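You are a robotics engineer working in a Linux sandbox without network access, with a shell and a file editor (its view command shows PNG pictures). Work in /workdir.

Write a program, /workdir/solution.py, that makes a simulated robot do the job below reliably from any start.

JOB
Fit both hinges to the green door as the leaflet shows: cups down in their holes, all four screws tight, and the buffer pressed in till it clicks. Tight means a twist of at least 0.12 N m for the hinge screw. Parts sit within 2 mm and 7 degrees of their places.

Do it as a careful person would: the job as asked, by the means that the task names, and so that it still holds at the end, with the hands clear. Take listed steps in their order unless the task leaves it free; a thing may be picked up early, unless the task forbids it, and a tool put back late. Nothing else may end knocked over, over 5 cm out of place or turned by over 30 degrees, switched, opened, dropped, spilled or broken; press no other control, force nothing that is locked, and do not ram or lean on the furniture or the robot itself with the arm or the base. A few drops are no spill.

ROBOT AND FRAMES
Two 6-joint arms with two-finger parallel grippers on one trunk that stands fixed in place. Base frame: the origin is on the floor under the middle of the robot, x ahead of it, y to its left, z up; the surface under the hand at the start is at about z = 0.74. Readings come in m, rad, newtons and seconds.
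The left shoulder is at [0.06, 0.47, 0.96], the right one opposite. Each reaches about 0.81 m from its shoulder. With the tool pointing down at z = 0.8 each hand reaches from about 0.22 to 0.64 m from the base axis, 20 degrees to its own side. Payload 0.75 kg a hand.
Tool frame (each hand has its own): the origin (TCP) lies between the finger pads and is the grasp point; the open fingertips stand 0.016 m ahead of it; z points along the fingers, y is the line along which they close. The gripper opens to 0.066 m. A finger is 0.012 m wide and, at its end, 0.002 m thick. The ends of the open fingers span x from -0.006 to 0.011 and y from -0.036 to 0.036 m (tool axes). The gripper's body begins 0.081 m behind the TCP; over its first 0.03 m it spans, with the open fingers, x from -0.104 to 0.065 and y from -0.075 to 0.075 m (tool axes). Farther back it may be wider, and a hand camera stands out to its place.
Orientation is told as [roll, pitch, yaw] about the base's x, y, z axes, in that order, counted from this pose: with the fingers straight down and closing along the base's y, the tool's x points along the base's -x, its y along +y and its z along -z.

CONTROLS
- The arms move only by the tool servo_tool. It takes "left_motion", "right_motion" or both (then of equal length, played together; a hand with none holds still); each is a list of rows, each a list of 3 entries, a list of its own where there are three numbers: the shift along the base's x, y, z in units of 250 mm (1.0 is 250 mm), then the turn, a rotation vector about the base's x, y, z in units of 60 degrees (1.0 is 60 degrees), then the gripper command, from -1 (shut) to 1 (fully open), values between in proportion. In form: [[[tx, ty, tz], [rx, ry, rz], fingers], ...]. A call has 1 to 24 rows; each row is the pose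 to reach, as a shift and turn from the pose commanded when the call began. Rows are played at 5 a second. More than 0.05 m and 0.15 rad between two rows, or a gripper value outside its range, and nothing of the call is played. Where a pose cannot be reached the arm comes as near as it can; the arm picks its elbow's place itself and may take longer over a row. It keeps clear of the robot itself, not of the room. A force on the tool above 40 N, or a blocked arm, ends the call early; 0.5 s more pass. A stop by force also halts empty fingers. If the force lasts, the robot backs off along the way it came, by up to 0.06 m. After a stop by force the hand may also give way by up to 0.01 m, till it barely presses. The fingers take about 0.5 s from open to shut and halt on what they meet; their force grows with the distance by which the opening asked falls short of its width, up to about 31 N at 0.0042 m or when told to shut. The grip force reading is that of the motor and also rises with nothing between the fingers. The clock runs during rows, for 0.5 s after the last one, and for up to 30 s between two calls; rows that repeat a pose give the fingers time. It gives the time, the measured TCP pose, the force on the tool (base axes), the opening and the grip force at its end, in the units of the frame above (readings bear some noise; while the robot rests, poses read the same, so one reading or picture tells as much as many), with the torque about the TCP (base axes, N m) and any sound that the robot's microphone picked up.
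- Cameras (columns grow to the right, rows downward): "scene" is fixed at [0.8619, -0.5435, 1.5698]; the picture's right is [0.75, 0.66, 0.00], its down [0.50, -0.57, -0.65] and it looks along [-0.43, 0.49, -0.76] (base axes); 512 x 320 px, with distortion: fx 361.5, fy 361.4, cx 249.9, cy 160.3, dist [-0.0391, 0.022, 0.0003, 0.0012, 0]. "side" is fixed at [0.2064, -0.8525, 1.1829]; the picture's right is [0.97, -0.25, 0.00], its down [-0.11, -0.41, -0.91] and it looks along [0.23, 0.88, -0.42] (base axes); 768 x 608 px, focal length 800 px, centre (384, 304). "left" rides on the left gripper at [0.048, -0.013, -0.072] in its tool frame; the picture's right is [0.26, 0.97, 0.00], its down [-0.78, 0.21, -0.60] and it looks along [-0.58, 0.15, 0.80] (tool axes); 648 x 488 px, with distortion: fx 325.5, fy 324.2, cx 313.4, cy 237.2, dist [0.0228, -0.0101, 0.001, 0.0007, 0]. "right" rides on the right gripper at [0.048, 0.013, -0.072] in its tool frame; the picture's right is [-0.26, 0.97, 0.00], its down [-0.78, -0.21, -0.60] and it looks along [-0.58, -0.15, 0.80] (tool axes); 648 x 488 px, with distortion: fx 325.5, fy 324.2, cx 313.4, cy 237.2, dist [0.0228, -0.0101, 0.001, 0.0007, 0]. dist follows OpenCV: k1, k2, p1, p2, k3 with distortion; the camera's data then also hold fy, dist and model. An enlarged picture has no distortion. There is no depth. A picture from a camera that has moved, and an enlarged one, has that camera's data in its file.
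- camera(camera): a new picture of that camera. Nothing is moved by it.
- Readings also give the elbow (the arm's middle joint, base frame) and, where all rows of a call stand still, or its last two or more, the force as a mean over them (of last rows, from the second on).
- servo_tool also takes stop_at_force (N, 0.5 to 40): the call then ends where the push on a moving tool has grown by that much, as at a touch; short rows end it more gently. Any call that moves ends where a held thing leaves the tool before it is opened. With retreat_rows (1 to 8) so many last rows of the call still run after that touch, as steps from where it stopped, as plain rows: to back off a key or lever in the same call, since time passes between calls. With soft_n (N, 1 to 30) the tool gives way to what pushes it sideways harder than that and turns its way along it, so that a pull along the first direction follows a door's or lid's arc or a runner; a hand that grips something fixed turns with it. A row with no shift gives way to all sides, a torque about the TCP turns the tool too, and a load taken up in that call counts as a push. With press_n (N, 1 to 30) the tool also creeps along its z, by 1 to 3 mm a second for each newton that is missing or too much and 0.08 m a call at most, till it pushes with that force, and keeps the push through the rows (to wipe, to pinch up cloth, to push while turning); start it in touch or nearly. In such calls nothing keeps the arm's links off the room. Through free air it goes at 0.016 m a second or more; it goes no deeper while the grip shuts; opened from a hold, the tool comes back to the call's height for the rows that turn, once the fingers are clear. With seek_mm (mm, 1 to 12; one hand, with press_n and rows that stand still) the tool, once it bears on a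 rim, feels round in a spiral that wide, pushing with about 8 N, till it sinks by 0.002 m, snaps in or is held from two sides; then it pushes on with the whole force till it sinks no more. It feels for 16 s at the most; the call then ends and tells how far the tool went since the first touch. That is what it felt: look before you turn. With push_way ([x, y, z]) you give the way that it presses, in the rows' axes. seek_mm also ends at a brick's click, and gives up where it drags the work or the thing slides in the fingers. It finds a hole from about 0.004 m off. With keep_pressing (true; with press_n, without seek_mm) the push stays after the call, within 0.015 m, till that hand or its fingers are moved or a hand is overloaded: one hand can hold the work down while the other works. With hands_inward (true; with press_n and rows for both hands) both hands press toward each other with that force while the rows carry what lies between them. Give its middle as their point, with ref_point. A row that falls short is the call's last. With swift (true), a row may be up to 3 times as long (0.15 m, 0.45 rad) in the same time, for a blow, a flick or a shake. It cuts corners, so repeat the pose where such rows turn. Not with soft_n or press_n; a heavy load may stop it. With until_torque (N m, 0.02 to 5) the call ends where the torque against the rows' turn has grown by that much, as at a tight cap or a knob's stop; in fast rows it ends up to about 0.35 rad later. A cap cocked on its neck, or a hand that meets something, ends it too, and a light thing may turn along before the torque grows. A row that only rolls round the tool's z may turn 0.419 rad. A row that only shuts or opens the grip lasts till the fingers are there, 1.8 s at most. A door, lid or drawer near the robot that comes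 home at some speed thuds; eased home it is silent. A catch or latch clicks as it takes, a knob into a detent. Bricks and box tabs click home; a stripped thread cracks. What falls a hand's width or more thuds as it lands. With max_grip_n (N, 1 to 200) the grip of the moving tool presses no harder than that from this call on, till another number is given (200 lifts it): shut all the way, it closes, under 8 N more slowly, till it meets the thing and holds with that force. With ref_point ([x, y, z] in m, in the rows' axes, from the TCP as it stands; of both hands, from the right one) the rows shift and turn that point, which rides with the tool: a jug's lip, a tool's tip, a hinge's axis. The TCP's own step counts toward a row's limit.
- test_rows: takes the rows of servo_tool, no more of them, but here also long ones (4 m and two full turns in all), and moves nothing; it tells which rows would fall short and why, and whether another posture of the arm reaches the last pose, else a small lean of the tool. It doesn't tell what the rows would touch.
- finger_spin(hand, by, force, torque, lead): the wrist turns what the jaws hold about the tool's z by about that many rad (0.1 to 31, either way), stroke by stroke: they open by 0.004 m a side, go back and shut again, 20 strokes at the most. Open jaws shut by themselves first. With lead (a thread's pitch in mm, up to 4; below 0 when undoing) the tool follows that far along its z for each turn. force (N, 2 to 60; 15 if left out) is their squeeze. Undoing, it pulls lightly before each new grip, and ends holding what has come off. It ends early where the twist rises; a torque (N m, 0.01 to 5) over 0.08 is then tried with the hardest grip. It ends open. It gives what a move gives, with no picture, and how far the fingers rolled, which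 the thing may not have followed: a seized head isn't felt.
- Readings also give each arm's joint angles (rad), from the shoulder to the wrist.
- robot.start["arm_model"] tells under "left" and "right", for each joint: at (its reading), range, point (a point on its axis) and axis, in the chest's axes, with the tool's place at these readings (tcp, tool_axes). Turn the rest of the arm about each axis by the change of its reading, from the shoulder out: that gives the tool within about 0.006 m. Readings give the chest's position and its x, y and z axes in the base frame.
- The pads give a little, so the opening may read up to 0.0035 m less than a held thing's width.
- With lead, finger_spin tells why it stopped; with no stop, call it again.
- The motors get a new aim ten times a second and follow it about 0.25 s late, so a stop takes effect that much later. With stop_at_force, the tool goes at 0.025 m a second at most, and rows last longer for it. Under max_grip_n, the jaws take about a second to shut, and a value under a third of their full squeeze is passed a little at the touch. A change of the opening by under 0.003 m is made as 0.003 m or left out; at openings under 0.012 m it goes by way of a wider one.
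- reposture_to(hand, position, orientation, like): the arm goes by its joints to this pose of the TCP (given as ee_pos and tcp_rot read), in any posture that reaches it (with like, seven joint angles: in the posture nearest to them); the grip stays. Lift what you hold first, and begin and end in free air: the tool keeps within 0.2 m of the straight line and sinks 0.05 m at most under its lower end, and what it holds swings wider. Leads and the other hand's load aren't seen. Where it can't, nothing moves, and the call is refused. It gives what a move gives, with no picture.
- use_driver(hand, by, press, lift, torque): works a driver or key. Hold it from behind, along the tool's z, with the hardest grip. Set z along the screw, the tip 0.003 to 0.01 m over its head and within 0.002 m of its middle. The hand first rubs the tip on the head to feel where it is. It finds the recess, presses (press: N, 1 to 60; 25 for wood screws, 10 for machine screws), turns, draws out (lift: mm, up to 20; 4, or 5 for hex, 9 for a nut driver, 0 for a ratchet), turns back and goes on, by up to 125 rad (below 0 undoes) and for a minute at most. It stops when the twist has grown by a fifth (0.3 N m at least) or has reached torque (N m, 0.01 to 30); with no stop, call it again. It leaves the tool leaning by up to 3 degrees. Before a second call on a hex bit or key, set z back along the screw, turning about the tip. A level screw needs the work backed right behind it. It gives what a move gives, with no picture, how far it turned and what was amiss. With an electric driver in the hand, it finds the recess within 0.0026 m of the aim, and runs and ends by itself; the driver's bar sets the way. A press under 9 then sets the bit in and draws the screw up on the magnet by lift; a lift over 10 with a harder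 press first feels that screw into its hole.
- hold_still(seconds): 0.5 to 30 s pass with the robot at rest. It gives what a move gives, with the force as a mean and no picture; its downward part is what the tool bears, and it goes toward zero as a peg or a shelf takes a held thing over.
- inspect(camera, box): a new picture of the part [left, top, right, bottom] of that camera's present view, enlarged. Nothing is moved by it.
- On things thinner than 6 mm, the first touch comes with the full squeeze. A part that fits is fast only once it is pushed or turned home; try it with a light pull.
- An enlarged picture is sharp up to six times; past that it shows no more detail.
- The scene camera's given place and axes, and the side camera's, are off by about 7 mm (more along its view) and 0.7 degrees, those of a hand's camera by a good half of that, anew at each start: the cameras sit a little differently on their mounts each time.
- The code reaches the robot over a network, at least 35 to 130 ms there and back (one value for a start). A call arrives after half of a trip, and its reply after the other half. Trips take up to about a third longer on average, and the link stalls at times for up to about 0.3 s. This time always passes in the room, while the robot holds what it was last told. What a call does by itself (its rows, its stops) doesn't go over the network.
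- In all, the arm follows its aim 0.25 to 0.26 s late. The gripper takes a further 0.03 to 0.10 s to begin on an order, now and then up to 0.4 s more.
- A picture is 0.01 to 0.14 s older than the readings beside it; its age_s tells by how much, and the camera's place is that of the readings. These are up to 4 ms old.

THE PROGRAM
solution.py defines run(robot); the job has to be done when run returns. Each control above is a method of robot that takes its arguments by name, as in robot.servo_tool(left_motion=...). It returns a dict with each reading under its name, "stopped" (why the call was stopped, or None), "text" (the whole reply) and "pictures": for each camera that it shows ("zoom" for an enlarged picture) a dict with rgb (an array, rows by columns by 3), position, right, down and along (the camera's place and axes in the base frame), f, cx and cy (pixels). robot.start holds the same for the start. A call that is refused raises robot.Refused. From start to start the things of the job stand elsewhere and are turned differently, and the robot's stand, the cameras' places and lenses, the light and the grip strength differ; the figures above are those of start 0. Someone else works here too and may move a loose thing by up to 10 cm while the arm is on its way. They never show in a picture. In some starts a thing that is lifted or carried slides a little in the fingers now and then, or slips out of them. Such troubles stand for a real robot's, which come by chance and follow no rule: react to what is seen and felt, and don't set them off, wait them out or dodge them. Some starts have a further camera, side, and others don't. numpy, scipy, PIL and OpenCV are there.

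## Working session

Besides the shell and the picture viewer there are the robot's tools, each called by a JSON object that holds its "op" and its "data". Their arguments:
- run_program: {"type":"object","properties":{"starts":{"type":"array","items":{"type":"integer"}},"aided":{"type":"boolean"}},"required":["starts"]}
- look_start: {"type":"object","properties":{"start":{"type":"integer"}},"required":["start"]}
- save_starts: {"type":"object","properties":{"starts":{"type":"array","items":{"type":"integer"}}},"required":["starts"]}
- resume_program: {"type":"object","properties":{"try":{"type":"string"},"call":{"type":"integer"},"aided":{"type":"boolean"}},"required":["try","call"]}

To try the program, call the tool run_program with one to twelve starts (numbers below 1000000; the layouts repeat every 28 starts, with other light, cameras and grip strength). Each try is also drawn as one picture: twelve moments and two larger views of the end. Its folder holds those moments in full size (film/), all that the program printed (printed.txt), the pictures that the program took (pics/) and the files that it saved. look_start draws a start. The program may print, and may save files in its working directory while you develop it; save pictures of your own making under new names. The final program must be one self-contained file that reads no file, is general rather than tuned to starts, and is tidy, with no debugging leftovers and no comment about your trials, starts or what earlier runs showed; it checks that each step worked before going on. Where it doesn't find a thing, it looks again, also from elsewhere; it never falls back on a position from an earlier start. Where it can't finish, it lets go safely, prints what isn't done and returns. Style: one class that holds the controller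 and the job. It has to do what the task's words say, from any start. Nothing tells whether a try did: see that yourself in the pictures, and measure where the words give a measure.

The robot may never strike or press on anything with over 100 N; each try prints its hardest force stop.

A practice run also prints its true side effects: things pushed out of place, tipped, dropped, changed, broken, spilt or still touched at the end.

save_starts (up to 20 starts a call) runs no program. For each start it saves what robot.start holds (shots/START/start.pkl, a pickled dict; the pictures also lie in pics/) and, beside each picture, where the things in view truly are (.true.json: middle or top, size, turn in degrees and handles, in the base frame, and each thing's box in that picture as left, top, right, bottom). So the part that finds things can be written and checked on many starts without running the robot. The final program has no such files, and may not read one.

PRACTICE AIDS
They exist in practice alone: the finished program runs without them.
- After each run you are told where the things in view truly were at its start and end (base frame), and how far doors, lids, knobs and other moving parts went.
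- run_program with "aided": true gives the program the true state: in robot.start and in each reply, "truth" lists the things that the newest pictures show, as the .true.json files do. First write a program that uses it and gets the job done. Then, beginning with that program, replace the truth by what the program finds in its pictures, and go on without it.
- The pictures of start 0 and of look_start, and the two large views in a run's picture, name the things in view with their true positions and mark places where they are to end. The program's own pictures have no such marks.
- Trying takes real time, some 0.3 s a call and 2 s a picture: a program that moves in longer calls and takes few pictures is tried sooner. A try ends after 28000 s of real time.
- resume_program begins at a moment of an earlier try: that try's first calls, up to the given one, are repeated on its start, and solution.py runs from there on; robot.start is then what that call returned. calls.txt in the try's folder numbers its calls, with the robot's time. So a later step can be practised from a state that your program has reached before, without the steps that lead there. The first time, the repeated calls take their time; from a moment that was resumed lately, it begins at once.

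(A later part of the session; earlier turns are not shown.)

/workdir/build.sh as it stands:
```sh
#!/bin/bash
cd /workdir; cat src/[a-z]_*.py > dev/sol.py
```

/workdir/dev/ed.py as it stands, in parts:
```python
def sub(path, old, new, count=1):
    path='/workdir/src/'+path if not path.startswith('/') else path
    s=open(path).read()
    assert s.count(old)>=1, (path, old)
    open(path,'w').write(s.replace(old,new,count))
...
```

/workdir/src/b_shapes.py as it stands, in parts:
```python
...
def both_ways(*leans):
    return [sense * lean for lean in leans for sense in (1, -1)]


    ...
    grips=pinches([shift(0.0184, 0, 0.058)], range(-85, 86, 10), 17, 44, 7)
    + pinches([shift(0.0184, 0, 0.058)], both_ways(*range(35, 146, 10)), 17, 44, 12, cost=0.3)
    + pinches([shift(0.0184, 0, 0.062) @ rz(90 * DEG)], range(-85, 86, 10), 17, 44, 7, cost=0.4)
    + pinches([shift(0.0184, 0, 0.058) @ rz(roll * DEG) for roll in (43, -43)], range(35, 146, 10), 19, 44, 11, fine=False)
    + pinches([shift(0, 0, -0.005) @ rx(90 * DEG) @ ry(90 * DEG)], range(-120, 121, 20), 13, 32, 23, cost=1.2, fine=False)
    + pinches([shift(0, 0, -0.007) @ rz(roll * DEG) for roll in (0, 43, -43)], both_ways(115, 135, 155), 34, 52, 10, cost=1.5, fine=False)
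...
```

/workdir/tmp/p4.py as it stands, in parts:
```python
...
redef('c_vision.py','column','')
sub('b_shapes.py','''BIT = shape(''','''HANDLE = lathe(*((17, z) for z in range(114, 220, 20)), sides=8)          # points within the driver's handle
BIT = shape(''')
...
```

```bash
cd /workdir; cat src/f_*.py
```

```text
    # ---- choosing grips

    def grip_costs(self, thing, poses, lift, boxes, least=0.003):
        """Postures and costs, by arm, pose and grip, for taking or leaving a thing at some poses."""
        kind = thing.kind
        tools = runs(kind, poses[:, None] @ np.array([grip.tool for grip in kind.grips]), lift)
        joints, cost = np.zeros((2, *tools.shape[:3], 6)), np.zeros((2, *tools.shape[:2]))
        for opening in {grip.opening for grip in kind.grips}:
            group = np.array([grip.opening == opening for grip in kind.grips])
            for a, arm in enumerate(self.arms):
                joints[a][:, group], cost[a][:, group] = self.postures(
                    arm, tools[:, group], hand_balls(opening), boxes, (least, 0.014))
        return joints, cost

    def free_places(self, thing):
        """Poses in which a thing can be laid on the door, and the risk of each."""
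        kind = thing.kind
        places, risk = map(np.array, zip(*((self.door.pose @ resting(kind, rz(angle) @ kind.rests[k], x, y, 0), risk)
                                           for x, y in SPOTS for angle in circle(16) for k, risk in kind.places.items())))
        hulls = spread(places, kind.hull)
        free = np.all([box_distance(hulls, *box).min(1) > 0.03 for box in self.obstacles(thing, self.door)], 0)
        return places[free], risk[free]

    def prospects(self, thing, targets, lift):
        """Places on the door to lay a thing down, and the cost still to come from each place and each grip."""
        kind, boxes = thing.kind, self.obstacles(thing)
        own = np.array([grip.cost for grip in kind.grips])
        direct = self.grip_costs(thing, np.array(targets), lift, boxes)[1].min(1)
        direct[:, [not grip.fine for grip in kind.grips]] = np.inf
        places, risk = self.free_places(thing)
        cost = self.grip_costs(thing, places, kind.lift, None)[1]
        balls = hand_balls(kind.grips[0].opening)
        for k, grip in enumerate(kind.grips):
            heights = (places @ grip.tool)[:, 2] @ np.c_[balls[:, :3], np.ones(len(balls))].T - balls[:, 3]
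            cost[:, :, k] += shortfall(heights.min(1) + 0.004 - TABLE - BOARD, 0.014, 0.003)
        from_grip = direct
        for _ in range(3):
            from_place = (cost + own + from_grip[:, None]).min((0, 2)) + risk + REGRIP
            from_grip = np.minimum(direct, (cost + from_place[:, None]).min(1))
        return places, from_place, from_grip + own

    def choose_grip(self, thing, from_grip):
        """The arm, the grip, the tool's pose and the drawn-back posture with which to take a thing.

        Grips like those that have failed cost more.  Where there is no other way, the fingers may graze something.
        """
        poses, extra = stances(thing)
        tools = poses[:, None] @ np.array([grip.tool for grip in thing.kind.grips])
        extra = extra[:, None] + sum(1.5 * np.exp(-2.5 * ((tools - tool)[..., :3, :3] ** 2).sum((2, 3))) for tool in thing.failed)
        for least in (0.003, 0.0, -0.003)[:1 + thing.misses]:
            joints, cost = self.grip_costs(thing, poses, self.lift(thing), self.obstacles(thing), least)
            cost = cost + from_grip[:, None] + extra
            a, p, g = np.unravel_index(cost.argmin(), cost.shape)
            if np.isfinite(cost[a, p, g]):
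                return self.arms[a], thing.kind.grips[g], tools[p, g], joints[a, p, g, 1]
        thing.lost, thing.misses = True, thing.misses + 1
        raise RuntimeError(f"no grip brings the {thing.kind.name} to its place")

    def choose_pose(self, arm, poses, lift, extra=0.0):
        """Cost, pose and lifted posture of the best of some poses for the held thing."""
        tools = runs(arm.held.kind, np.array(poses) @ inv(arm.grip.hold), lift)
        joints, cost = self.postures(arm, tools, hand_balls(arm.grip.opening), self.obstacles())
        best = np.argmin(cost + extra)
        return (cost + extra)[best], poses[best], joints[best, 2]

    def lift(self, thing):
        """How far a thing has to rise to come free."""
        return DRAW if thing.kind is DRIVER and thing.pose[2, 2] > 0.9 else thing.kind.lift

    # ---- taking and leaving things

    def holder(self, thing):
        return next((arm for arm in self.arms if arm.held is thing), None)

    def take(self, thing, from_grip):
        """Grip a thing and lift it; nothing is taken if the last look shows it elsewhere."""
        kind = thing.kind
        arm, grip, planned, joints = self.choose_grip(thing, from_grip)
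        self.travel(arm, joints, grip.opening)
        if not self.look_at(arm, thing):
            thing.misses += 1
            return
        goal = min(stances(thing)[0] @ grip.tool, key=lambda tool: norm(offset(tool, planned)[3:]))
        if norm(offset(goal, planned, grip.point) * np.repeat([1, 0.05], 3)) > 0.012:
            return
        way = goal[:3, 2] if kind.size > 0.05 else -UP
        short = shift(-way * (0.012 if kind.size < 0.05 else 0.02)) @ goal
        self.line(arm, short)
        thing.failed.append(goal)
        if self.settle(arm, short, grip.point, way, 2) and self.arrive(arm, goal, grip.point, way, 0.002 * (kind.size < 0.05)):
            self.fingers(arm, 0)
        if arm.opening or abs(self.width(arm) - grip.span) > 0.35 * grip.span + 0.0015:
            thing.misses += 1
            self.fingers(arm, grip.opening)
            self.line(arm, shift(0, 0, 0.01) @ goal @ shift(0, 0, -kind.back))
            return
        slip = untwist(shift(-grip.point) @ inv(self.tool(arm)) @ goal @ shift(grip.point)) * [0, 1, 0, 1, 0, 1]
        arm.grip = Record(**vars(grip), width=self.width(arm), first_score=0,
                          hold=shift(grip.point) @ twist(slip) @ shift(-grip.point) @ inv(grip.tool))
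        arm.held, thing.seat, thing.fast, thing.failed = thing, None, False, []
        self.rise(arm, self.lift(thing))
        self.check_hold(arm)

    def check_hold(self, arm, picture=None):
        """See how the held thing sits in the fingers; returns whether that could be seen.

        In a picture of its own, a thing that fits much worse than at first is sought where it may have slid.
        """
        kind, grip, search_wide = arm.held.kind, arm.grip, picture is None
        picture = picture or self.picture(arm, carry(self.tool(arm) @ grip.hold, kind.middle), 1.3 * kind.size + 0.015)
        if kind.round:
            picture = Record(**{**vars(picture), "blinds": [], "cache": {}})
        pose, about = picture.tool @ grip.hold, picture.tool @ shift(grip.point)
        doubt = [0.1, 0.1, 0.1, 0.002, 0.0007, 0.001] if kind.round else [0.02, 0.05, 0.02, 0.002, 0.0005, 0.002]
        windows = np.array([4, 3, 2, 1.3, 0.8, 0.6]) * kind.reach
        fit = track(picture, kind, pose, doubt, windows, about)
        if search_wide and fit.score < 0.7 * grip.first_score:
            down = about[:3, 1] * about[2, 1] - UP
            guesses = [shift(down * far) @ about @ ry(pivot * DEG) @ inv(about) @ pose
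                       for far in np.linspace(-0.1, 0.45, 15) * kind.size for pivot in both_ways(0, 15, 30)[1:]]
            slid = max((track(picture, kind, guess, doubt, windows, about) for guess in guesses
                        if min(box_distance(about[:3, 3], guess @ at, half) for at, half in kind.boxes) < 0.005),
                       key=lambda fit: fit.score, default=fit)
            if slid.score > max(0.8 * grip.first_score, fit.score + 0.15):
                fit = slid
        arm.held.score = fit.score
        grip.first_score = grip.first_score or max(fit.score, 0.35)
        if fit.score > max(0.55 * grip.first_score, 0.3):
            grip.hold = inv(picture.tool) @ fit.pose
            return True
        return False

    def let_go(self, arm):
        """Ease the arm, open the fingers and draw the hand back."""
        thing = arm.held
        self.push(arm, self.tool(arm), arm.grip.point, 0, rows=1)
        tool = self.tool(arm)
        thing.pose, arm.held = tool @ arm.grip.hold, None
        self.fingers(arm, arm.grip.opening)
        self.line(arm, shift(0, 0, 0.004) @ tool @ shift(0, 0, -thing.kind.back))

    def look_at(self, arm, thing):
        """See where a thing is that should be before the open hand; returns whether it was there."""
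        middle = carry(thing.pose, thing.kind.middle)
        picture = self.picture(arm, middle, 1.3 * thing.kind.size + 0.02)
        if self.refine(picture, thing):
            return True
        thing.seat = None
        self.rise(arm, 0.03)
        self.find_again(thing)
        return False

    def set_down(self, arm, places, extra=0.0):
        """Lay the held thing down at the best of some places, let it go and see how it has come to rest."""
        thing = arm.held
        for _ in range(3):
            for drop in (0, 0.006, 0.014):
                cost, pose, joints = self.choose_pose(arm, shift(0, 0, drop) @ places, thing.kind.lift, extra)
                if np.isfinite(cost):
                    break
            else:
                raise RuntimeError(f"there is no room to lay the {thing.kind.name} down")
            if self.carry_to(arm, joints):
                break
        goal, point = pose @ inv(arm.grip.hold), carry(arm.grip.hold, thing.kind.middle)
        self.line(arm, shift(0, 0, 0.008) @ goal)
        self.settle(arm, shift(0, 0, 0.008) @ goal, point, tries=1)
        self.dab(arm, goal, point, deep=0.003)
        self.let_go(arm)
        self.look_at(arm, thing)

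    def set_aside(self, arm):
        """Lay the held thing down on the door wherever that is easy."""
        self.set_down(arm, *self.free_places(arm.held))

    def carry_to(self, arm, joints):
        """Carry the held thing to a posture; returns whether it still sits in the fingers much as it did."""
        before = arm.grip.hold
        self.travel(arm, joints)
        self.check_hold(arm)
        change = offset(before, arm.grip.hold)
        return norm(change[:3]) < 0.006 and norm(change[3:]) < 8 * DEG

    def bring(self, thing, targets, lift):
        """Carry a thing to just over one of some poses, laying it down and taking it anew as needed."""
        for _ in range(12):
            arm = self.holder(thing)
            if not arm:
                self.prepare(thing)
                self.take(thing, self.prospects(thing, targets(), lift)[2])
                continue
            cost, pose, joints = self.choose_pose(arm, targets(), lift, 0 if arm.grip.fine else np.inf)
            if cost > REGRIP:
                places, from_place, _ = self.prospects(thing, targets(), lift)
                detour = self.choose_pose(arm, places, thing.kind.lift, from_place)[0]
                if detour <= cost:
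                    self.set_down(arm, places, from_place if np.isfinite(detour) else 0)
                    continue
            if self.carry_to(arm, joints):
                return arm, pose
        raise RuntimeError(f"the {thing.kind.name} does not come into a grip that serves")

    def prepare(self, thing):
        """Empty the hands, and find a thing that has gone astray."""
        for arm in self.arms:
            if arm.held:
                self.set_aside(arm)
        if thing.lost:
            self.find_again(thing)

    def sight_door(self, arm, place, radius):
        """With a thing in hand, look at a place on the door, stepping aside if the hand hides it."""
        here = self.tool(arm)
        steps = np.array([[0, 0, 0]] + [carry(rz(angle), [far, 0, up]) for far in (0.03, 0.06, 0.09, 0.12)
                                        for up in (0, 0.02) for angle in circle(12)])
        tools = np.array([[shift(step) @ here, here] for step in steps])
        joints, cost = self.postures(arm, tools, self.balls(arm), self.obstacles())
        screens = finger_solids(np.eye(4), arm.grip.width) + solids(arm.held.kind, arm.grip.hold)
        camera, ring = arm.mount @ CAMERA[arm.name], place + lathe((radius / MM, 0), sides=8)
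        for i, tool in enumerate(tools[:, 0]):
            points = carry(inv(tool), ring)
            x, y, z = carry(inv(camera), points).T
            cost[i] += 10 * norm(steps[i]) + 4 * np.mean(hidden(points, camera[:3, 3], screens) | (abs(x) > 0.85 * z) | (abs(y) > 0.65 * z))
        if cost.argmin():
            self.travel(arm, joints[cost.argmin(), 0])
        if not self.fit_door(self.picture(arm, place, 0.05 + 3 * radius), place):
            self.door.lost = True
            raise RuntimeError("the door is not where it was")
```

```bash
cd /workdir; cat src/g_*.py
```

```text
    # ---- the door

    def touch(self, places, opening, extra=0.0):
        """Bring empty fingertips close over the best of some places; returns the arm, the pose and the tool's point."""
        ways = touches(opening)
        tools = np.array([[[shift(place + up * UP) @ way.tool for up in (0.002, 0.03)] for way in ways] for place in places])
        boxes = self.obstacles(self.door, *(thing for thing in self.things if thing.kind is BUFFER and thing.seat is not None))
        joints, cost = map(np.array, zip(*(self.postures(arm, tools, hand_balls(opening), boxes) for arm in self.arms)))
        cost += np.reshape(extra, (-1, 1)) + [way.cost for way in ways]
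        a, p, w = np.unravel_index(cost.argmin(), cost.shape)
        if not np.isfinite(cost[a, p, w]):
            raise RuntimeError("no fingertip reaches the place to be pressed")
        self.travel(self.arms[a], joints[a, p, w, 1], opening)
        return self.arms[a], shift(places[p]) @ ways[w].tool, ways[w].point

    def in_the_way(self, way):
        """The things on the table that the door would meet if it were shifted so."""
        pose, half = DOOR.boxes[0]
        return [thing for thing in self.things if not self.on_door(carry(thing.pose, thing.kind.middle)) and any(
            box_distance(carry(thing.pose, thing.kind.points[::5]), shift(way * part) @ self.door.pose @ pose, half).min() < 0.008
            for part in (0.5, 1))]

    def slide_door(self, way):
        """Shift the door by pressing on it ahead of its middle and drawing it along."""
        self.prepare(self.door)
        for thing in self.in_the_way(way):
            if thing.kind in (HINGE, SCREW, BUFFER):
                self.clear_away(thing)
        target = self.door.pose[:3, 3] + way * min(1, 0.04 / norm(way))
        way, start = target - self.door.pose[:3, 3], self.door.pose[:3, 3].copy()
        spots = [(ahead, aside) for ahead in (0.03, 0.05, 0.07) for aside in (-0.04, -0.02, 0, 0.02, 0.04)]
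        places = [start + (way * ahead + np.cross(UP, way) * aside) / norm(way) for ahead, aside in spots]
        arm, goal, point = self.touch(places, 0.04, [40 * abs(aside) - 5 * ahead for ahead, aside in spots])
        self.line(arm, shift(0, 0, 0.003) @ goal)
        self.push(arm, goal, point, 30)
        self.door.lost = True
        self.push(arm, shift(way * (1 + 0.006 / norm(way))) @ goal, point, 30)
        self.push(arm, self.tool(arm), point, 0)
        self.rise(arm, 0.04)
        self.move_door(shift(way) @ self.door.pose)
        self.find_door()
        self.drawn += self.door.pose[:3, 3] - start
        if norm(self.door.pose[:3, 3] - start) < 0.3 * norm(way):
            raise RuntimeError("the door does not slide")

    def clear_away(self, thing):
        """Take a small part off the table and lay it on the door."""
        for _ in range(6):
            self.prepare(thing)
            self.take(thing, self.prospects(thing, [self.door.pose], thing.kind.lift)[2] * 0)
            if self.holder(thing):
                return self.set_aside(self.holder(thing))
        raise RuntimeError(f"a {thing.kind.name} stays in the door's way")

    def draw_door_near(self):
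        """Shift the door, as little as will do, until both cups are within easy reach."""
        ways = [np.array([x, y, 0]) for x in np.arange(-0.055, 0.001, 0.005) for y in np.arange(-0.1, 0.101, 0.005)]
        cost = [8 * max(overreach(shift(way) @ self.door.pose), 0) + norm(way) for way in ways]
        ways = sorted(zip(cost, ways), key=lambda pair: pair[0])[:60]
        self.slide_door(min(ways, key=lambda pair: pair[0] + sum(
            0.004 if thing.kind in (SCREW, BUFFER) else 0.04 for thing in self.in_the_way(pair[1])))[1])

    # ---- hinges

    def seated(self, hinge, cup):
        """Look at a hinge from above; returns whether its cup is down in the hole, and how far it is turned."""
        place = carry(self.door.pose, cup[:3, 3])
        arm = self.look_from_above(place + 0.01 * UP, (20, 10, 30, 40, 50), but=hinge)
        picture = self.picture(arm, place + 0.015 * UP, 0.13)
        fit = track(picture, HINGE, self.door.pose @ cup, [0.03, 0.03, 0.06, 0.003, 0.003, 0.003], (5, 4, 3, 2, 1, 0.6),
                    others=[(DOOR, self.door.pose @ shift(0, 0, -0.002))])
        rim = Record(planes=[ConvexHull(carry(shift(-0.005, 0, 0), lathe((36, -2), (36, 4)))).equations])
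        self.door.lost = not self.fit_door(picture, place, 1.0, [(HINGE, fit.pose), (rim, fit.pose)])
        error = untwist(inv(self.door.pose @ cup) @ fit.pose)
        hinge.score, hinge.error = fit.score, error
        hinge.lost = fit.score < HINGE.least or norm(error[:2]) > 0.04 or norm(error[3:5]) > 0.006 or abs(error[5]) > 0.003
        if not hinge.lost:
            self.move_door(shift(*(fit.pose - self.door.pose @ cup)[:2, 3], 0) @ self.door.pose)
            hinge.pose = self.door.pose @ cup @ rz(error[2])
        return not (hinge.lost or self.door.lost), error[2]

    def fit_hinge(self, cup):
        """Put a hinge's cup down into its hole, the arm toward the door's edge."""
        hinge = self.next_part(HINGE, cup)
        arm, pose = self.bring(hinge, lambda: [self.door.pose @ cup], HINGE.lift)
        self.sight_door(arm, pose[:3, 3], CUP_RADIUS)
        goal, point = self.door.pose @ cup @ inv(arm.grip.hold), carry(arm.grip.hold, [0, 0, -CUP_DEPTH])
        self.line(arm, shift(0, 0, HINGE.lift) @ goal)
        self.settle(arm, shift(0, 0, CUP_DEPTH + 0.005) @ goal, point)
        for aside in search(0.0025, 0.005):
            miss = self.dab(arm, shift(aside + CUP_DEPTH * UP) @ goal, point, deep=0.007)
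            if miss[2] < -0.004:
                self.push(arm, shift((aside + miss) * [1, 1, 0]) @ goal, point, 8)
                break
        else:
            self.rise(arm, HINGE.lift)
            self.set_aside(arm)
            raise RuntimeError("the cup does not find its hole")
        self.let_go(arm)
        down, turned = self.seated(hinge, cup)
        if not down or abs(turned) > 1.6 * DEG:
            raise RuntimeError("the hinge does not sit right")
        hinge.seat = inv(self.door.pose) @ hinge.pose

    # ---- screws and buffer

    def tip_over(self, arm, hole):
        """Where the held thing's tip is from a hole, by one picture of both."""
        place = carry(self.door.pose, hole[:3, 3])
        picture = self.picture(arm, place + 0.008 * UP, 0.07)
        self.check_hold(arm, picture)
        self.door.lost = not (self.fit_door(picture, place, 0.5) or self.fit_door(picture, place, 1.5))
        return (picture.tool @ arm.grip.hold - self.door.pose @ hole)[:3, 3]

    def stand(self, kind, hole):
        """Stand a screw or the buffer upright in the mouth of its hole."""
        thing = self.next_part(kind, hole)
        arm, pose = self.bring(thing, lambda: rolled(self.door.pose @ hole), kind.lift)
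        seat = inv(self.door.pose) @ pose
        self.sight_door(arm, pose[:3, 3], 0.012)
        try:
            entered = self.feel_for_mouth(arm, hole, seat)
        finally:
            if not arm.held:
                thing.seat = hole
        if not entered:
            self.rise(arm, kind.lift)
            self.set_aside(arm)
            raise RuntimeError(f"the {kind.name} does not find its hole")
        self.let_go(arm)
        thing.seat = hole
        thing.lost = not self.stands(arm, thing)

    def feel_for_mouth(self, arm, hole, seat):
        """Dab the held thing's tip at a hole; returns whether it is seen to have entered."""
        kind, aligned = arm.held.kind, None
        if kind is SCREW:
            hinge = self.part_in(min(CUPS, key=lambda cup: norm(cup - hole)))
            seat = shift(0.6 * min((carry(hinge.seat, eye) - hole[:3, 3] for eye in EYES), key=norm)) @ seat

        def goal(aside):
            return shift(aside) @ self.door.pose @ seat @ inv(arm.grip.hold), arm.grip.hold[:3, 3]

        for aside in search(0.001, 0.002):
            pivoted = 0 if aligned is None else np.arccos(min(aligned @ arm.grip.hold[:3, 2], 1))
            if self.door.lost:
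                raise RuntimeError("the hole is not where it was")
            if pivoted > 20 * DEG:
                break
            if aligned is None or pivoted > 5 * DEG:
                self.line(arm, goal(0.012 * UP)[0])
                self.settle(arm, *goal(0.007 * UP))
                self.tip_over(arm, hole)
                aligned = arm.grip.hold[:3, 2]
            self.dab(arm, *goal(aside), deep=0.0015)
            tip = self.tip_over(arm, hole)
            if tip[2] + 0.6 * norm(tip[:2]) > kind.mouth and norm(tip[:2]) < 0.0014:
                self.bear_down(arm, *goal(tip * [1, 1, 0]), 6)
                tip = self.tip_over(arm, hole)
            if tip[2] + 0.6 * norm(tip[:2]) < kind.mouth:
                return True
        return False

    def stands(self, arm, thing, depth=0.0):
        """See whether a screw or the buffer is upright in its hole, at about this depth, and take note of its pose."""
        kind, place = thing.kind, (self.door.pose @ thing.seat)[:3, 3]
        picture = self.picture(arm, place + 0.006 * UP, 0.07)
        self.fit_door(picture, place)
        upright = self.door.pose @ thing.seat @ shift(0, 0, depth)
        others = [(DOOR, self.door.pose)] + [(other.kind, other.pose) for other in self.things if other.kind is HINGE]
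        fit = track(picture, kind, upright, [0.1, 0.1, 0.001, 0.0007, 0.0007, 0.002], (2.5, 1.5, 1, 0.6), upright, others)
        thing.score, thing.error = fit.score, untwist(inv(upright) @ fit.pose)
        if fit.score > kind.least and fit.pose[2, 2] > 0.96 and norm((fit.pose - upright)[:2, 3]) < 0.0025:
            thing.pose, thing.lost = fit.pose, False
            return True
        return False

    def look_again(self, thing):
        """Find out whether a screw or the buffer is still in its hole, and how deep."""
        self.prepare(self.door)
        place = (self.door.pose @ thing.seat)[:3, 3]
        for chance in (0, 2):
            arm = self.look_from_above(place + 0.008 * UP, (50, 40, 60), chance=chance, but=thing)
            if any(self.stands(arm, thing, depth) for depth in (0, -0.004, -0.008, -0.011)):
                return
        thing.seat = None

    def aim_bit(self, arm, screw):
        """See the driver's bit and the screw's head in one picture."""
        picture = self.picture(arm, carry(screw.pose, RECESS), 0.06)
        driver = picture.tool @ arm.grip.hold
        fit = track(picture, BIT, driver, [0.006, 0.008, 0.005, 0.0005, 0.0003, 0.0005], (2, 1.3, 0.8, 0.5),
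                    picture.tool @ shift(arm.grip.point))
        self.driver.score = fit.score
        if fit.score > 0.4:
            arm.grip.hold = inv(picture.tool) @ fit.pose
        fit = track(picture, SCREW, screw.pose, [0.04, 0.04, 0.001, 0.003, 0.003, 0.0003], (5, 3, 2, 1, 0.6),
                    shift(carry(screw.pose, RECESS)), [(DRIVER, picture.tool @ arm.grip.hold)])
        screw.score = fit.score
        if fit.score < 0.4:
            return False
        screw.pose = fit.pose
        return True

    def drive(self, hole):
        """Run a standing screw in with the electric driver until it is tight."""
        screw = self.part_in(hole)
        arm, pose = self.bring(self.driver, lambda: rolled(shift(carry(screw.pose, RECESS) - 0.006 * UP)), DRIVER.lift + 0.006)

        def goal(height):
            return shift(carry(screw.pose, RECESS) + height * UP) @ rz(heading(pose)) @ inv(arm.grip.hold), arm.grip.hold[:3, 3]

        for height in (0.018, 0.009):
            self.settle(arm, *goal(height), tries=2)
            if not self.aim_bit(arm, screw) and height > 0.01:
                screw.lost = self.door.lost = True
                raise RuntimeError("the screw is not seen under the bit")
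        for _ in range(4):
            miss = self.dab(arm, *goal(0), deep=0.003)
            if miss[2] < 0.0013 and norm(miss[:2]) < 0.002:
                break
        bottom, still, self.clicked = (self.door.pose @ hole)[2, 3] + TIGHT + RECESS[2], 0, False
        for force in np.minimum(np.arange(14, 70, 4), 30):
            still = (still + 1) * (self.bear_down(arm, *goal(0), force) < 0.0004)
            if self.clicked or force == 30 and still >= 3:
                break
        left = carry(self.tool(arm), arm.grip.hold[:3, 3])[2] - bottom
        self.bear_down(arm, *goal(0), 0)
        self.rise(arm, DRIVER.lift)
        screw.left = left
        screw.pose = self.door.pose @ hole @ shift(0, 0, TIGHT + max(left, 0))
        screw.fast = self.clicked and left < 0.002
        if not screw.fast:
            raise RuntimeError("the screw has not gone down")

    def press_buffer(self):
        """Press the standing buffer home with the shut fingertips."""
        buffer = self.part_in(BUFFER_HOLE)
        self.prepare(buffer)
        top = carry(buffer.pose, BUFFER_TOP)
        arm, goal, point = self.touch([top], 0)
        self.settle(arm, shift(0, 0, 0.006) @ goal, point)
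        self.dab(arm, goal, point, deep=0.002)
        self.clicked = False
        for force in range(12, 53, 5):
            self.bear_down(arm, goal, point, force)
            left = carry(self.tool(arm), point)[2] - self.door.pose[2, 3] - HOME - BUFFER_TOP[2]
            if self.clicked:
                break
        self.bear_down(arm, goal, point, 0)
        self.rise(arm, 0.03)
        buffer.left = left
        buffer.fast = self.clicked and left < 0.002
        buffer.pose = self.door.pose @ BUFFER_HOLE @ shift(0, 0, HOME + max(left, 0))
        buffer.lost = not buffer.fast

    # ---- the driver's block

    def stow_driver(self):
        """Put the driver back into its block."""
        arm, pose = self.bring(self.driver, lambda: rolled(self.block.pose, both_ways(0, 6, 12, 18)), DRAW)
        mouth, seat = carry(self.block.pose, [0, 0, 0.064]), inv(self.block.pose) @ pose
        picture = self.picture(arm, mouth, 0.12)
        fit = track(picture, BLOCK_ALONE, self.block.pose, [1e-4, 1e-4, 0.03, 0.004, 0.004, 0.0006], (8, 5, 3, 1.5, 0.8),
                    shift(mouth), [(DRIVER, picture.tool @ arm.grip.hold)])
        self.block.score = fit.score
        if fit.count > 15:
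            self.block.pose = fit.pose
        goal, point = self.block.pose @ seat @ inv(arm.grip.hold), arm.grip.hold[:3, 3]
        self.settle(arm, shift(0, 0, 0.071) @ goal, point, tries=2)
        for aside in search(0.003, 0.006):
            miss = self.dab(arm, shift(aside + 0.064 * UP) @ goal, point, deep=0.008)
            if miss[2] < -0.005:
                break
        else:
            self.rise(arm, 0.02)
            raise RuntimeError("the bit does not find the hole in the block")
        self.line(arm, shift(aside + 0.004 * UP) @ goal, 0.008)
        self.push(arm, shift(aside) @ goal, point, 4)
        self.let_go(arm)
        self.look_at(arm, self.driver)
        self.driver.fast = self.driver.pose[2, 2] > 0.98 and norm((self.driver.pose - self.block.pose)[:3, 3]) < 0.012

    # ---- the whole job

    def next_part(self, kind, seat):
        """The loose part of a kind that is to go to a seat: the one in hand, or else the nearest easy one."""
        place = (self.door.pose @ seat)[:3, 3]
        return min((thing for thing in self.things if thing.kind is kind and thing.seat is None),
                   key=lambda thing: norm(thing.pose[:3, 3] - place) + 0.1 * thing.misses - 9 * bool(self.holder(thing)))

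    def part_in(self, seat):
        return next((thing for thing in self.things if thing.seat is not None and norm((thing.seat - seat)[:2, 3]) < 0.005), None)

    def pending(self):
        """What is still to be done, in order: each a description, a method and its arguments."""
        if not self.surveyed:
            return [("find the parts and the tools", self.survey)]
        looks = [("find the door", self.find_door)] * self.door.lost
        looks += [(f"see whether a {thing.kind.name} is in its hole", self.look_again, thing)
                  for thing in self.things if thing.lost and thing.seat is not None]
        work = [(f"fit hinge {i + 1}", self.fit_hinge, cup) for i, cup in enumerate(CUPS) if not self.part_in(cup)]
        screws = [self.part_in(pilot) for pilot in PILOTS]
        work += [(f"set screw {i + 1}", self.stand, SCREW, PILOTS[i]) for i in (2, 3, 0, 1) if not screws[i]]
        work += [(f"tighten screw {i + 1}", self.drive, PILOTS[i]) for i in range(4) if not (screws[i] and screws[i].fast)]
        if work and overreach(self.door.pose) > 0.016:
            work.insert(0, ("draw the door within reach", self.draw_door_near))
        if not self.driver.fast:
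            work.append(("put the driver back", self.stow_driver))
        buffer = self.part_in(BUFFER_HOLE)
        if not buffer:
            work.append(("set the buffer", self.stand, BUFFER, BUFFER_HOLE))
        if not (buffer and buffer.fast):
            work.append(("press the buffer in", self.press_buffer))
        if norm(self.drawn) > 0.04:
            work.append(("shift the door back", self.slide_door, self.drawn * (0.02 / norm(self.drawn) - 1)))
        return looks + work

    def attempt(self, method, *arguments):
        """Try a step; if it fails, say why and get the hands clear."""
        try:
            method(*arguments)
        except RuntimeError as trouble:
            self.report(trouble)
            for arm in self.arms:
                if not arm.parked:
                    with suppress(RuntimeError):
                        self.rise(arm, DRAW if arm.held is self.driver else 0.03)

    def report(self, trouble):
        print(trouble)

    def run(self):
        tries = Counter()
        while (steps := self.pending()) and tries[steps[0][0]] < TRIES:
            tries[steps[0][0]] += 1
            self.attempt(*steps[0][1:])
        if self.surveyed and not self.driver.fast:
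            self.attempt(self.stow_driver)
        for arm in self.arms:
            if arm.held:
                self.attempt(self.set_aside, arm)
            self.attempt(self.park, arm)
        for description, *_ in self.pending():
            print("not done:", description)


def run(robot):
    Fitter(robot).run()
```

```bash
cd /workdir; cat dev/exp_whole.py; cat dev/hx.py; cat tmp/q.py; cat solution.py; diff dev/exp.py dev/exp_whole.py
```

```text
from hx import *
def run(robot):
    sol.TRIES=3; F=Trace(robot)
    try: F.run()
    except Exception: log(traceback.format_exc()[-1200:])
    log('END',[s[0] for s in F.pending()],F.n,'calls','real %.0f'%(time.time()-F.t0),F.readings['t']); F.flush(); F.dump()
import pickle,time,json,glob,traceback,os
from sol import *
import sol
np.set_printoptions(linewidth=200,suppress=True,precision=2)
def sheet(ims,name='a',cols=4,w=384):
    ims=[cv2.resize(np.ascontiguousarray(i if i.ndim==3 else np.dstack([i]*3)),(w,int(round(w*ims[0].shape[0]/ims[0].shape[1]))),interpolation=cv2.INTER_AREA) for i in ims]
    while len(ims)%cols: ims.append(ims[0]*0)
    cv2.imwrite('/workdir/tmp/'+name+'.png',np.vstack([np.hstack(ims[i:i+cols]) for i in range(0,len(ims),cols)])[...,::-1])
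def log(*a):
    with open('log.txt','a') as f: print(*a,file=f)
def save(n,o): pickle.dump(o,open(n+'.pkl','wb'))
def load(n): return pickle.load(open(n,'rb'))
def start_no(): return int(os.getcwd().split('start')[-1])
def truths(s):
    th={}
    for f in glob.glob(f'/workdir/shots/{s%28}/pics/*.true.json'):
        for t in json.load(open(f))['things']: th[(t['name'],tuple(t['centre']))]=t
    return list(th.values())
def offline(V):
    F=Fitter.__new__(Fitter); F.things=[]; F.table=F.door=F.unseen=None; F.rng=np.random.default_rng(0)
    F.arms=[Record(name=n,side=s,bias=np.zeros(6),mount=np.eye(4),views=v,held=None,opening=OPEN,trim=np.zeros(6)) for (n,s),v in zip(SIDES.items(),V)]; return F
def draw(p,kind,T,im=None,col=(255,0,0)):
    im=p.rgb.copy() if im is None else im
    for u in edges(p,kind,T)[1]:
        if abs(u).max()<3000: cv2.circle(im,tuple(u.round().astype(int).tolist()),1,col,-1)
    return im
def true_pose(t):
    c=np.array(t['centre']); n=t['name']
    if n=='concealed hinge': K,A=HINGE,rz((t['yaw']+90)*DEG)@ry(t['tilt']*DEG)
    elif n=='hinge screw': K,A=SCREW,rz(t['yaw']*DEG)@ry(t['tilt']*DEG)
    elif n=='door buffer': K,A=BUFFER,rz(t['yaw']*DEG)@ry(t['tilt']*DEG)
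    elif n=='electric cross screwdriver': return DRIVER,shift(c-[0,0,.153])@rz((t['yaw']+90)*DEG)
    elif n=='hinge block': return HINGE_BLOCK,shift(c[:2],TABLE)@rz((t['yaw']+90)*DEG)
    elif n=='screw block': return SCREW_BLOCK,shift(c[:2],TABLE)@rz((t['yaw']+90)*DEG)
    elif n=='wall unit door': return DOOR,shift(c[:2],TABLE+BOARD)@rz((t['yaw']+90)*DEG)
    else: return None,None
    return K,shift(c-carry(A,K.middle))@A
class Dev(Fitter):
    """harness: remembers truths and pictures"""
    def __init__(s,robot):
        s.th={}; s.dabs=[]; s.pics=[]; s.n=0; super().__init__(robot); s.t0=time.time()
    def call(s,c,**a):
        r=super().call(c,**a); s.n+=1
        if c=='inspect' and 'truth' in r: s.now=r['truth']
        return r
    def picture(s,arm,point=None,size=None):
        p=super().picture(arm,point,size); s.pics.append(p); p.truth=getattr(s,'now',[]); p.point=point; p.arm=arm.name; p.n=s.n; return p
    def err(s,thing,truth=None):
        c=[(norm(carry(T,K.middle)-carry(thing.pose,K.middle)),T,t) for t in (truth or s.pics[-1].truth) for K,T in [true_pose(t)] if K is thing.kind]
        if not c: return 'no truth'
        d,T,t=min(c,key=lambda c:c[0]); K=thing.kind
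        ang=np.arccos(np.clip(T[:3,2]@thing.pose[:3,2],-1,1))/DEG
        return '%s d=%s axis %.1f yaw %.1f (tilt %s)'%(K.name,((carry(thing.pose,K.middle)-carry(T,K.middle))*1e3).round(1),ang,((heading(thing.pose)-heading(T))/DEG+180)%360-180,t['tilt'])
    def dump(s,name='state'):
        for a in s.arms: a.views=[]
        save(name,Record(arms=s.arms,things=s.things,door=s.door,driver=s.driver,block=s.block,n=s.n,dabs=s.dabs,drawn=s.drawn,table=s.table))
def relink(S):
    K={k.name:k for k in (DOOR,HINGE,SCREW,BUFFER,DRIVER,TOOL_BLOCK,HINGE_BLOCK,SCREW_BLOCK,LEAFLET)}
    for t in S.things+[S.door]: t.kind=K[t.kind.name]; t.failed=[]; t.lost=getattr(t,'lost',False); t.fast=getattr(t,'fast',False)
    return S
import functools
def traced(cls,*names):
    for n in names:
        def mk(f,n):
            def g(s,*a,**k):
                r=f(s,*a,**k); getattr(s,'on_'+n)(r,*a,**k); return r
            return g
        setattr(cls,n,mk(getattr(cls,n),n))
def mm(v): return (np.asarray(v)*1e3).round(1)
class Trace(Dev):
    verbose=True
    def lg(s,*a): log('%3d'%s.n,*a)
    def tag(s,*items):
        s.pics[-1].over=getattr(s.pics[-1],'over',[])+[(k.name,T) for k,T in items if T is not None]
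    def on_examine(s,r,arm,thing,point,*a):
        s.tag((thing.kind,thing.pose))
        if not r or s.unseen is None and len(s.things)>11: s.lg('examine',thing.kind.name,mm(point).round(),r,'%.2f'%thing.score)
    def on_refine(s,r,p,thing): s.tag((thing.kind,thing.pose)); s.lg('refine',thing.kind.name,r,'%.2f'%thing.score,'pic',len(s.pics)-1)
    def on_check_hold(s,r,arm,*a):
        s.tag((arm.held.kind,s.pics[-1].tool@arm.grip.hold)); x=untwist(shift(-arm.grip.point)@arm.grip.hold@arm.grip.tool@shift(arm.grip.point))
        s.lg('hold',r,'%.2f'%arm.held.score,'w %.1f'%(s.width(arm)*1e3),(x[:3]/DEG).round(1),mm(x[3:]),'pic',len(s.pics)-1)
    def on_fit_door(s,r,*a): s.tag((DOOR,s.door.pose)); s.lg('door',r,'%.2f'%s.door.score,mm(s.door.pose[:2,3]),'%.2f'%(heading(s.door.pose)/DEG),'pic',len(s.pics)-1)
    def on_choose_grip(s,r,thing,fg): arm,g,T,q=r; s.lg('grip',thing.kind.name,arm.name,'fine' if g.fine else 'rough','z',g.tool[:3,2].round(2),'x',g.tool[:3,0].round(1),'q',q.round(1))
    def on_dab(s,r,arm,goal,point,way=None,deep=0,**k):
        s.dabs.append((arm.name,goal,np.array(point),way,deep,k.get('gain',.6),r,arm.trim.copy(),s.joints(arm),arm.held and arm.held.kind.name,s.n))
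        if s.verbose: s.lg('   dab',mm(r),'deep',deep,s.readings.get('sounds') or '')
    def on_fingers(s,r,arm,opening,*a):
        if opening==0 and not arm.held: s.lg('   shut w %.1f'%(s.width(arm)*1e3))
    def on_servo(s,r,arm,*a):
        if not r: s.lg('SHORT',[l for l in s.readings['text'].split('\n') if 'reach' in l],s.joints(arm).round(2))
    def on_take_aim(s,r,arm,*a): s.lg('take_aim',arm.jolted)
    def on_find_driver(s,r,*a):
        s.tag((DRIVER,s.driver.pose),(BLOCK_ALONE,s.block.pose)); s.lg('driver %.2f block %.2f'%(s.driver.score,s.block.score),s.err(s.driver),'block turn %.1f'%((heading(s.block.pose)-heading(s.driver.pose))/DEG),'pic',len(s.pics)-1)
    def on_spot_driver(s,r,*a): s.lg('spot',s.err(s.driver,truths(start_no())))
    def on_survey(s,r): s.lg('survey',[s.err(t,truths(start_no())) for t in s.things+[s.door] if t.kind.flat or t.kind is HINGE])
    def on_set_down(s,r,arm,*a): s.lg('set down')
    def tr(s,name,near):
        c=[t for t in s.pics[-1].truth if t['name']==name]
        return min(((t['centre'],t['tilt']) for t in c),key=lambda t:norm(np.array(t[0])-near),default=None)
    def on_tip_over(s,r,arm,hole): s.lg('tip',None if r is None else mm(r),s.tr('hinge screw' if arm.held.kind is SCREW else 'door buffer',s.tool(arm)[:3,3]))
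    def on_stands(s,r,arm,t,*a): s.tag((t.kind,t.pose)); s.lg('stands',r,'%.2f'%t.score,(t.error[:2]/DEG).round(1),mm(t.error[3:]),s.tr('hinge screw' if t.kind is SCREW else 'door buffer',t.pose[:3,3]),'pic',len(s.pics)-1)
    def on_aim_bit(s,r,arm,t):
        T=s.pics[-1].tool@arm.grip.hold; s.tag((BIT,T),(SCREW,t.pose)); s.lg('aim',r,'bit %.2f screw %.2f'%(s.driver.score,t.score),mm(T[:3,3]-carry(t.pose,RECESS)),'pic',len(s.pics)-1)
    def on_bear_down(s,r,arm,goal,point,force,*a):
        if s.verbose: s.lg('   bear',force,'sank %.1f'%(r*1e3),mm(offset(goal,s.tool(arm),point)[:3]),'F',s.readings[arm.name+'_wrist_force'],[l for l in s.readings['text'].split('\n') if 'heard' in l.lower()],s.readings.get('heard'))
    def on_seated(s,r,h,cup): s.tag((HINGE,h.pose)); e=getattr(h,'error',np.zeros(6)); s.lg('seated',r[0],'%.2f'%h.score,(e[:3]/DEG).round(1),mm(e[3:]),[ (t['centre'],t['yaw'],t['tilt']) for t in s.pics[-1].truth if t['name'] in ('concealed hinge','wall unit door')])
    def report(s,e): s.lg('FAIL',e)
    def attempt(s,m,*a):
        s.lg('STEP',s.pending()[0][0] if s.pending() else '',m.__name__,'t=%.0f real=%.0f'%(s.readings['t'],time.time()-s.t0))
        super().attempt(m,*a); s.flush()
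    def flush(s):
        for i,p in enumerate(s.pics):
            if p is not None and not getattr(p,'stored',0):
                p.stored=1; q=Record(**{**vars(p),'cache':{}}); q.rgb=cv2.imencode('.jpg',p.rgb,[1,95])[1]; save('p%03d'%i,q)
            if p is not None and i<len(s.pics)-2: s.pics[i]=None
    def restore(s,path):
        S=relink(load(path)); lens=[a.lens for a in s.arms]
        s.arms,s.things,s.door,s.driver,s.block,s.n=S.arms,S.things,S.door,S.driver,S.block,S.n; s.drawn=getattr(S,'drawn',s.drawn)
    def __init__(s,robot):
        if 'left' not in robot.start.get('pictures',{}): robot.start.setdefault('pictures',{}).update(left=None,right=None)
        super().__init__(robot)
    def check(s,name):
        pics,s.pics=s.pics,[]; s.dump(name); s.pics=pics; s.lg('CHECKPOINT',name)
traced(Trace,'find_driver','spot_driver','survey','fingers','servo','take_aim','examine','refine','check_hold','fit_door','choose_grip','dab','set_down','seated','tip_over','stands','aim_bit','bear_down')
def pic(run,i):
    p=load(glob.glob(f'/workdir/runs/{run}*')[0]+'/p%03d.pkl'%i); p.rgb=cv2.imdecode(p.rgb,1); return p
def show(run,idx,cols=4,w=480):
    K={k.name:k for k in (DOOR,HINGE,SCREW,BUFFER,DRIVER,BIT,TOOL_BLOCK,BLOCK_ALONE)}; ims=[]
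    for i in idx:
        r,i=i if isinstance(i,tuple) else (run,i)
        p=pic(r,i); im=p.rgb.copy()
        for (n,T),c in zip(getattr(p,'over',[])[::-1],((255,0,0),(0,0,255),(0,255,255))): draw(p,K[n],T,im,c)
        cv2.putText(im,str(i),(5,30),0,1,(255,255,0),2); ims.append(im)
    sheet(ims,cols=cols,w=w)
def revive(run,name='state'):
    S=relink(load(glob.glob(f'/workdir/runs/{run}*')[0]+f'/{name}.pkl'))
    F=offline([[],[]]); F.arms,F.things,F.door,F.driver,F.block,F.unseen=S.arms,S.things,S.door,S.driver,S.block,None
    F.joints=lambda arm:PARKED; return F
import sys; sys.path.insert(0,'dev')
from hx import *
for K in (HINGE,SCREW,BUFFER,DRIVER):
    bad=[]
    for i,g in enumerate(K.grips):
        b=hand_balls(g.opening); P=carry(g.tool,b[:,:3])
        d=min(((P@pl[:,:3].T+pl[:,3]).max(1)-b[:,3]).min() for pl in K.planes)
        if d<.002: bad.append((i,round(d*1e3,1),g.tool[:3,2].round(1).tolist(),g.tool[:3,1].round(1).tolist()))
    print(K.name,len(K.grips),len(bad)); [print('  ',b) for b in bad[:60]]
import sys; sys.path.insert(0,'/workdir/dev')
exec(open('/workdir/dev/exp.py').read())
```

```bash
cd /workdir; python tmp/q.py | cut -c1-100 | head -90; cat dev/ed.py; cat dev/t4.py
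```

```text
hinge 254 78
   (68, np.float64(-1.3), [0.9, 0.0, 0.4], [-0.0, -1.0, 0.0])
   (69, np.float64(1.2), [0.9, 0.0, 0.4], [0.0, 1.0, 0.0])
   (72, np.float64(-8.5), [0.8, 0.0, 0.6], [-0.0, -1.0, 0.0])
   (73, np.float64(-7.2), [0.8, 0.0, 0.6], [0.0, 1.0, 0.0])
   (76, np.float64(-8.7), [0.7, 0.0, 0.7], [-0.0, -1.0, 0.0])
   (77, np.float64(-8.5), [0.7, 0.0, 0.7], [0.0, 1.0, 0.0])
   (80, np.float64(-8.3), [0.6, 0.0, 0.8], [-0.0, -1.0, 0.0])
   (81, np.float64(-8.7), [0.6, 0.0, 0.8], [0.0, 1.0, 0.0])
   (138, np.float64(-1.7), [0.6, 0.6, 0.6], [0.7, -0.7, 0.0])
   (139, np.float64(0.2), [0.6, 0.6, 0.6], [-0.7, 0.7, 0.0])
   (140, np.float64(-6.5), [0.5, 0.5, 0.7], [0.7, -0.7, 0.0])
   (141, np.float64(-4.7), [0.5, 0.5, 0.7], [-0.7, 0.7, 0.0])
   (142, np.float64(-12.6), [0.4, 0.4, 0.8], [0.7, -0.7, 0.0])
   (143, np.float64(-9.7), [0.4, 0.4, 0.8], [-0.7, 0.7, 0.0])
   (162, np.float64(-1.7), [0.6, -0.6, 0.6], [-0.7, -0.7, 0.0])
   (163, np.float64(0.2), [0.6, -0.6, 0.6], [0.7, 0.7, 0.0])
   (164, np.float64(-6.5), [0.5, -0.5, 0.7], [-0.7, -0.7, 0.0])
   (165, np.float64(-4.7), [0.5, -0.5, 0.7], [0.7, 0.7, 0.0])
   (166, np.float64(-12.6), [0.4, -0.4, 0.8], [-0.7, -0.7, 0.0])
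   (167, np.float64(-9.7), [0.4, -0.4, 0.8], [0.7, 0.7, 0.0])
   (172, np.float64(0.6), [-0.2, -1.0, 0.0], [0.0, 0.0, 1.0])
   (173, np.float64(0.6), [-0.2, -1.0, 0.0], [-0.0, -0.0, -1.0])
   (174, np.float64(-1.4), [-0.5, -0.9, 0.0], [0.0, 0.0, 1.0])
   (175, np.float64(-1.4), [-0.5, -0.9, 0.0], [-0.0, 0.0, -1.0])
   (176, np.float64(-2.4), [-0.8, -0.6, 0.0], [0.0, 0.0, 1.0])
   (177, np.float64(-2.4), [-0.8, -0.6, 0.0], [-0.0, 0.0, -1.0])
   (178, np.float64(-2.5), [-0.9, -0.3, 0.0], [0.0, 0.0, 1.0])
   (179, np.float64(-2.5), [-0.9, -0.3, 0.0], [-0.0, 0.0, -1.0])
   (180, np.float64(-2.6), [-1.0, 0.0, -0.0], [0.0, 0.0, -1.0])
   (181, np.float64(-2.6), [-1.0, 0.0, -0.0], [0.0, 0.0, 1.0])
   (182, np.float64(-2.5), [-0.9, 0.3, -0.0], [0.0, 0.0, -1.0])
   (183, np.float64(-2.5), [-0.9, 0.3, -0.0], [0.0, 0.0, 1.0])
   (184, np.float64(-2.4), [-0.8, 0.6, -0.0], [0.0, 0.0, -1.0])
   (185, np.float64(-2.4), [-0.8, 0.6, -0.0], [0.0, 0.0, 1.0])
   (186, np.float64(-1.4), [-0.5, 0.9, -0.0], [0.0, 0.0, -1.0])
   (187, np.float64(-1.4), [-0.5, 0.9, -0.0], [0.0, 0.0, 1.0])
   (188, np.float64(0.6), [-0.2, 1.0, -0.0], [0.0, -0.0, -1.0])
   (189, np.float64(0.6), [-0.2, 1.0, -0.0], [0.0, 0.0, 1.0])
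   (194, np.float64(0.8), [0.9, 0.0, 0.4], [-0.0, -1.0, 0.0])
   (195, np.float64(-0.0), [0.9, 0.0, 0.4], [0.0, 1.0, 0.0])
   (196, np.float64(0.6), [-0.9, 0.0, 0.4], [0.0, 1.0, 0.0])
   (197, np.float64(0.6), [-0.9, 0.0, 0.4], [-0.0, -1.0, -0.0])
   (198, np.float64(1.0), [0.7, 0.0, 0.7], [-0.0, -1.0, 0.0])
   (199, np.float64(1.0), [0.7, 0.0, 0.7], [0.0, 1.0, 0.0])
   (200, np.float64(0.2), [-0.7, 0.0, 0.7], [0.0, 1.0, 0.0])
   (201, np.float64(0.2), [-0.7, 0.0, 0.7], [-0.0, -1.0, -0.0])
   (202, np.float64(0.4), [0.4, 0.0, 0.9], [-0.0, -1.0, 0.0])
   (203, np.float64(0.4), [0.4, 0.0, 0.9], [0.0, 1.0, 0.0])
   (206, np.float64(0.6), [0.7, 0.6, 0.4], [0.7, -0.7, 0.0])
   (207, np.float64(0.6), [0.7, 0.6, 0.4], [-0.7, 0.7, 0.0])
   (208, np.float64(0.8), [-0.7, -0.6, 0.4], [-0.7, 0.7, 0.0])
   (209, np.float64(-0.0), [-0.7, -0.6, 0.4], [0.7, -0.7, -0.0])
   (210, np.float64(0.1), [0.5, 0.5, 0.7], [0.7, -0.7, 0.0])
   (211, np.float64(0.1), [0.5, 0.5, 0.7], [-0.7, 0.7, 0.0])
   (212, np.float64(0.4), [-0.5, -0.5, 0.7], [-0.7, 0.7, 0.0])
   (213, np.float64(0.4), [-0.5, -0.5, 0.7], [0.7, -0.7, -0.0])
   (214, np.float64(1.6), [0.3, 0.3, 0.9], [0.7, -0.7, 0.0])
   (215, np.float64(1.6), [0.3, 0.3, 0.9], [-0.7, 0.7, 0.0])
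   (216, np.float64(0.4), [-0.3, -0.3, 0.9], [-0.7, 0.7, 0.0])
   (217, np.float64(0.4), [-0.3, -0.3, 0.9], [0.7, -0.7, -0.0])
screw 159 0
buffer 142 0
driver 56 0
def sub(path, old, new, count=1):
    path='/workdir/src/'+path if not path.startswith('/') else path
    s=open(path).read()
    assert s.count(old)>=1, (path, old)
    open(path,'w').write(s.replace(old,new,count))
def redef(path, name, new):
    "replace a method or function (by name) with new text"
    import re
    path='/workdir/src/'+path; L=open(path).read().split('\n')
    i=next(k for k,l in enumerate(L) if re.match(r'\s*def '+name+r'\(',l)); ind=len(L[i])-len(L[i].lstrip())
    j=i+1
    while j<len(L) and (not L[j].strip() or len(L[j])-len(L[j].lstrip())>ind): j+=1
    while not L[j-1].strip(): j-=1
    open(path,'w').write('\n'.join(L[:i]+(new.strip('\n').split('\n') if new.strip() else [])+L[j+(not new.strip()):]))
from t3 import *
for s in range(28):
    F=world(s)
    for t in F.things:
        if t.kind in (SCREW,BUFFER,HINGE):
          for flip in ((0,) if t.kind is HINGE else (0,1)):
            m=carry(t.pose,t.kind.middle); T=shift(m)@rz(np.pi*flip)@shift(-m)@t.pose
            pose=canonical(t.kind,T); c=F.grip_costs(t,pose[None],F.lift(t),F.obstacles(t))[1]
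            if not np.isfinite(c).any():
                c0=F.grip_costs(t,pose[None],F.lift(t),None)[1]; c1=F.grip_costs(t,pose[None],F.lift(t),[(shift(9,9,9),np.ones(3))])[1]
                near=min((min(box_distance(carry(T,t.kind.hull),o.pose@b,h).min() for b,h in o.kind.boxes),o.kind.name) for o in F.things+[F.door] if o is not t)
                print(s,t.kind.name,flip,(m*1e3).round(),'tip az %.0f'%(np.arctan2(-T[1,2],-T[0,2])/DEG),'ik %.1f table %.1f'%(c0.min(),c1.min()),'%.0f %s'%(near[0]*1e3,near[1]))
```

```bash
cd /workdir; cat > tmp/p5.py <<'E'
import sys; sys.path.insert(0,'dev')
from ed import *
sub('b_shapes.py',"both_ways(*range(35, 146, 10)), 17, 44, 12, cost=0.3)","[*range(-145, -34, 10), *range(35, 106, 10)], 17, 44, 12, cost=0.3)")
sub('b_shapes.py',"for roll in (43, -43)], range(35, 146, 10), 19","for roll in (43, -43)], range(35, 116, 10), 19")
sub('b_shapes.py',"range(-120, 121, 20), 13, 32, 23","range(80, 281, 20), 13, 32, 23")
E
python tmp/p5.py; ./build.sh; python tmp/q.py | grep -v '(0\.\|(1\.' | cut -c1-100; cd dev; time python t4.py
```

```text
hinge 230 44
   (171, np.float64(-0.0), [0.9, 0.0, 0.4], [0.0, 1.0, 0.0])
   (185, np.float64(-0.0), [-0.7, -0.6, 0.4], [0.7, -0.7, -0.0])
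   (197, np.float64(-0.0), [-0.7, 0.6, 0.4], [-0.7, -0.7, -0.0])
   (212, np.float64(-9.5), [0.9, 0.0, 0.4], [-0.0, -1.0, 0.0])
   (213, np.float64(-6.1), [0.9, 0.0, 0.4], [0.0, 1.0, 0.0])
   (220, np.float64(-5.2), [0.7, 0.6, 0.4], [0.7, -0.7, 0.0])
   (221, np.float64(-3.9), [0.7, 0.6, 0.4], [-0.7, 0.7, 0.0])
   (228, np.float64(-5.2), [0.7, -0.6, 0.4], [-0.7, -0.7, 0.0])
   (229, np.float64(-3.9), [0.7, -0.6, 0.4], [0.7, 0.7, 0.0])
screw 159 0
buffer 142 0
driver 56 0
16 buffer 0 [ 532. -244.  748.] tip az -61 ik 0.2 table 0.4 -0 screw block
16 buffer 1 [ 532. -244.  748.] tip az 119 ik 0.2 table 0.4 2 screw block
20 buffer 1 [ 526. -412.  748.] tip az -6 ik 0.2 table 0.4 0 screw block
21 screw 0 [ 549. -234.  744.] tip az -175 ik 0.2 table 0.8 19 tool block
real	0m16.399s
user	0m16.437s
sys	0m0.152s
```

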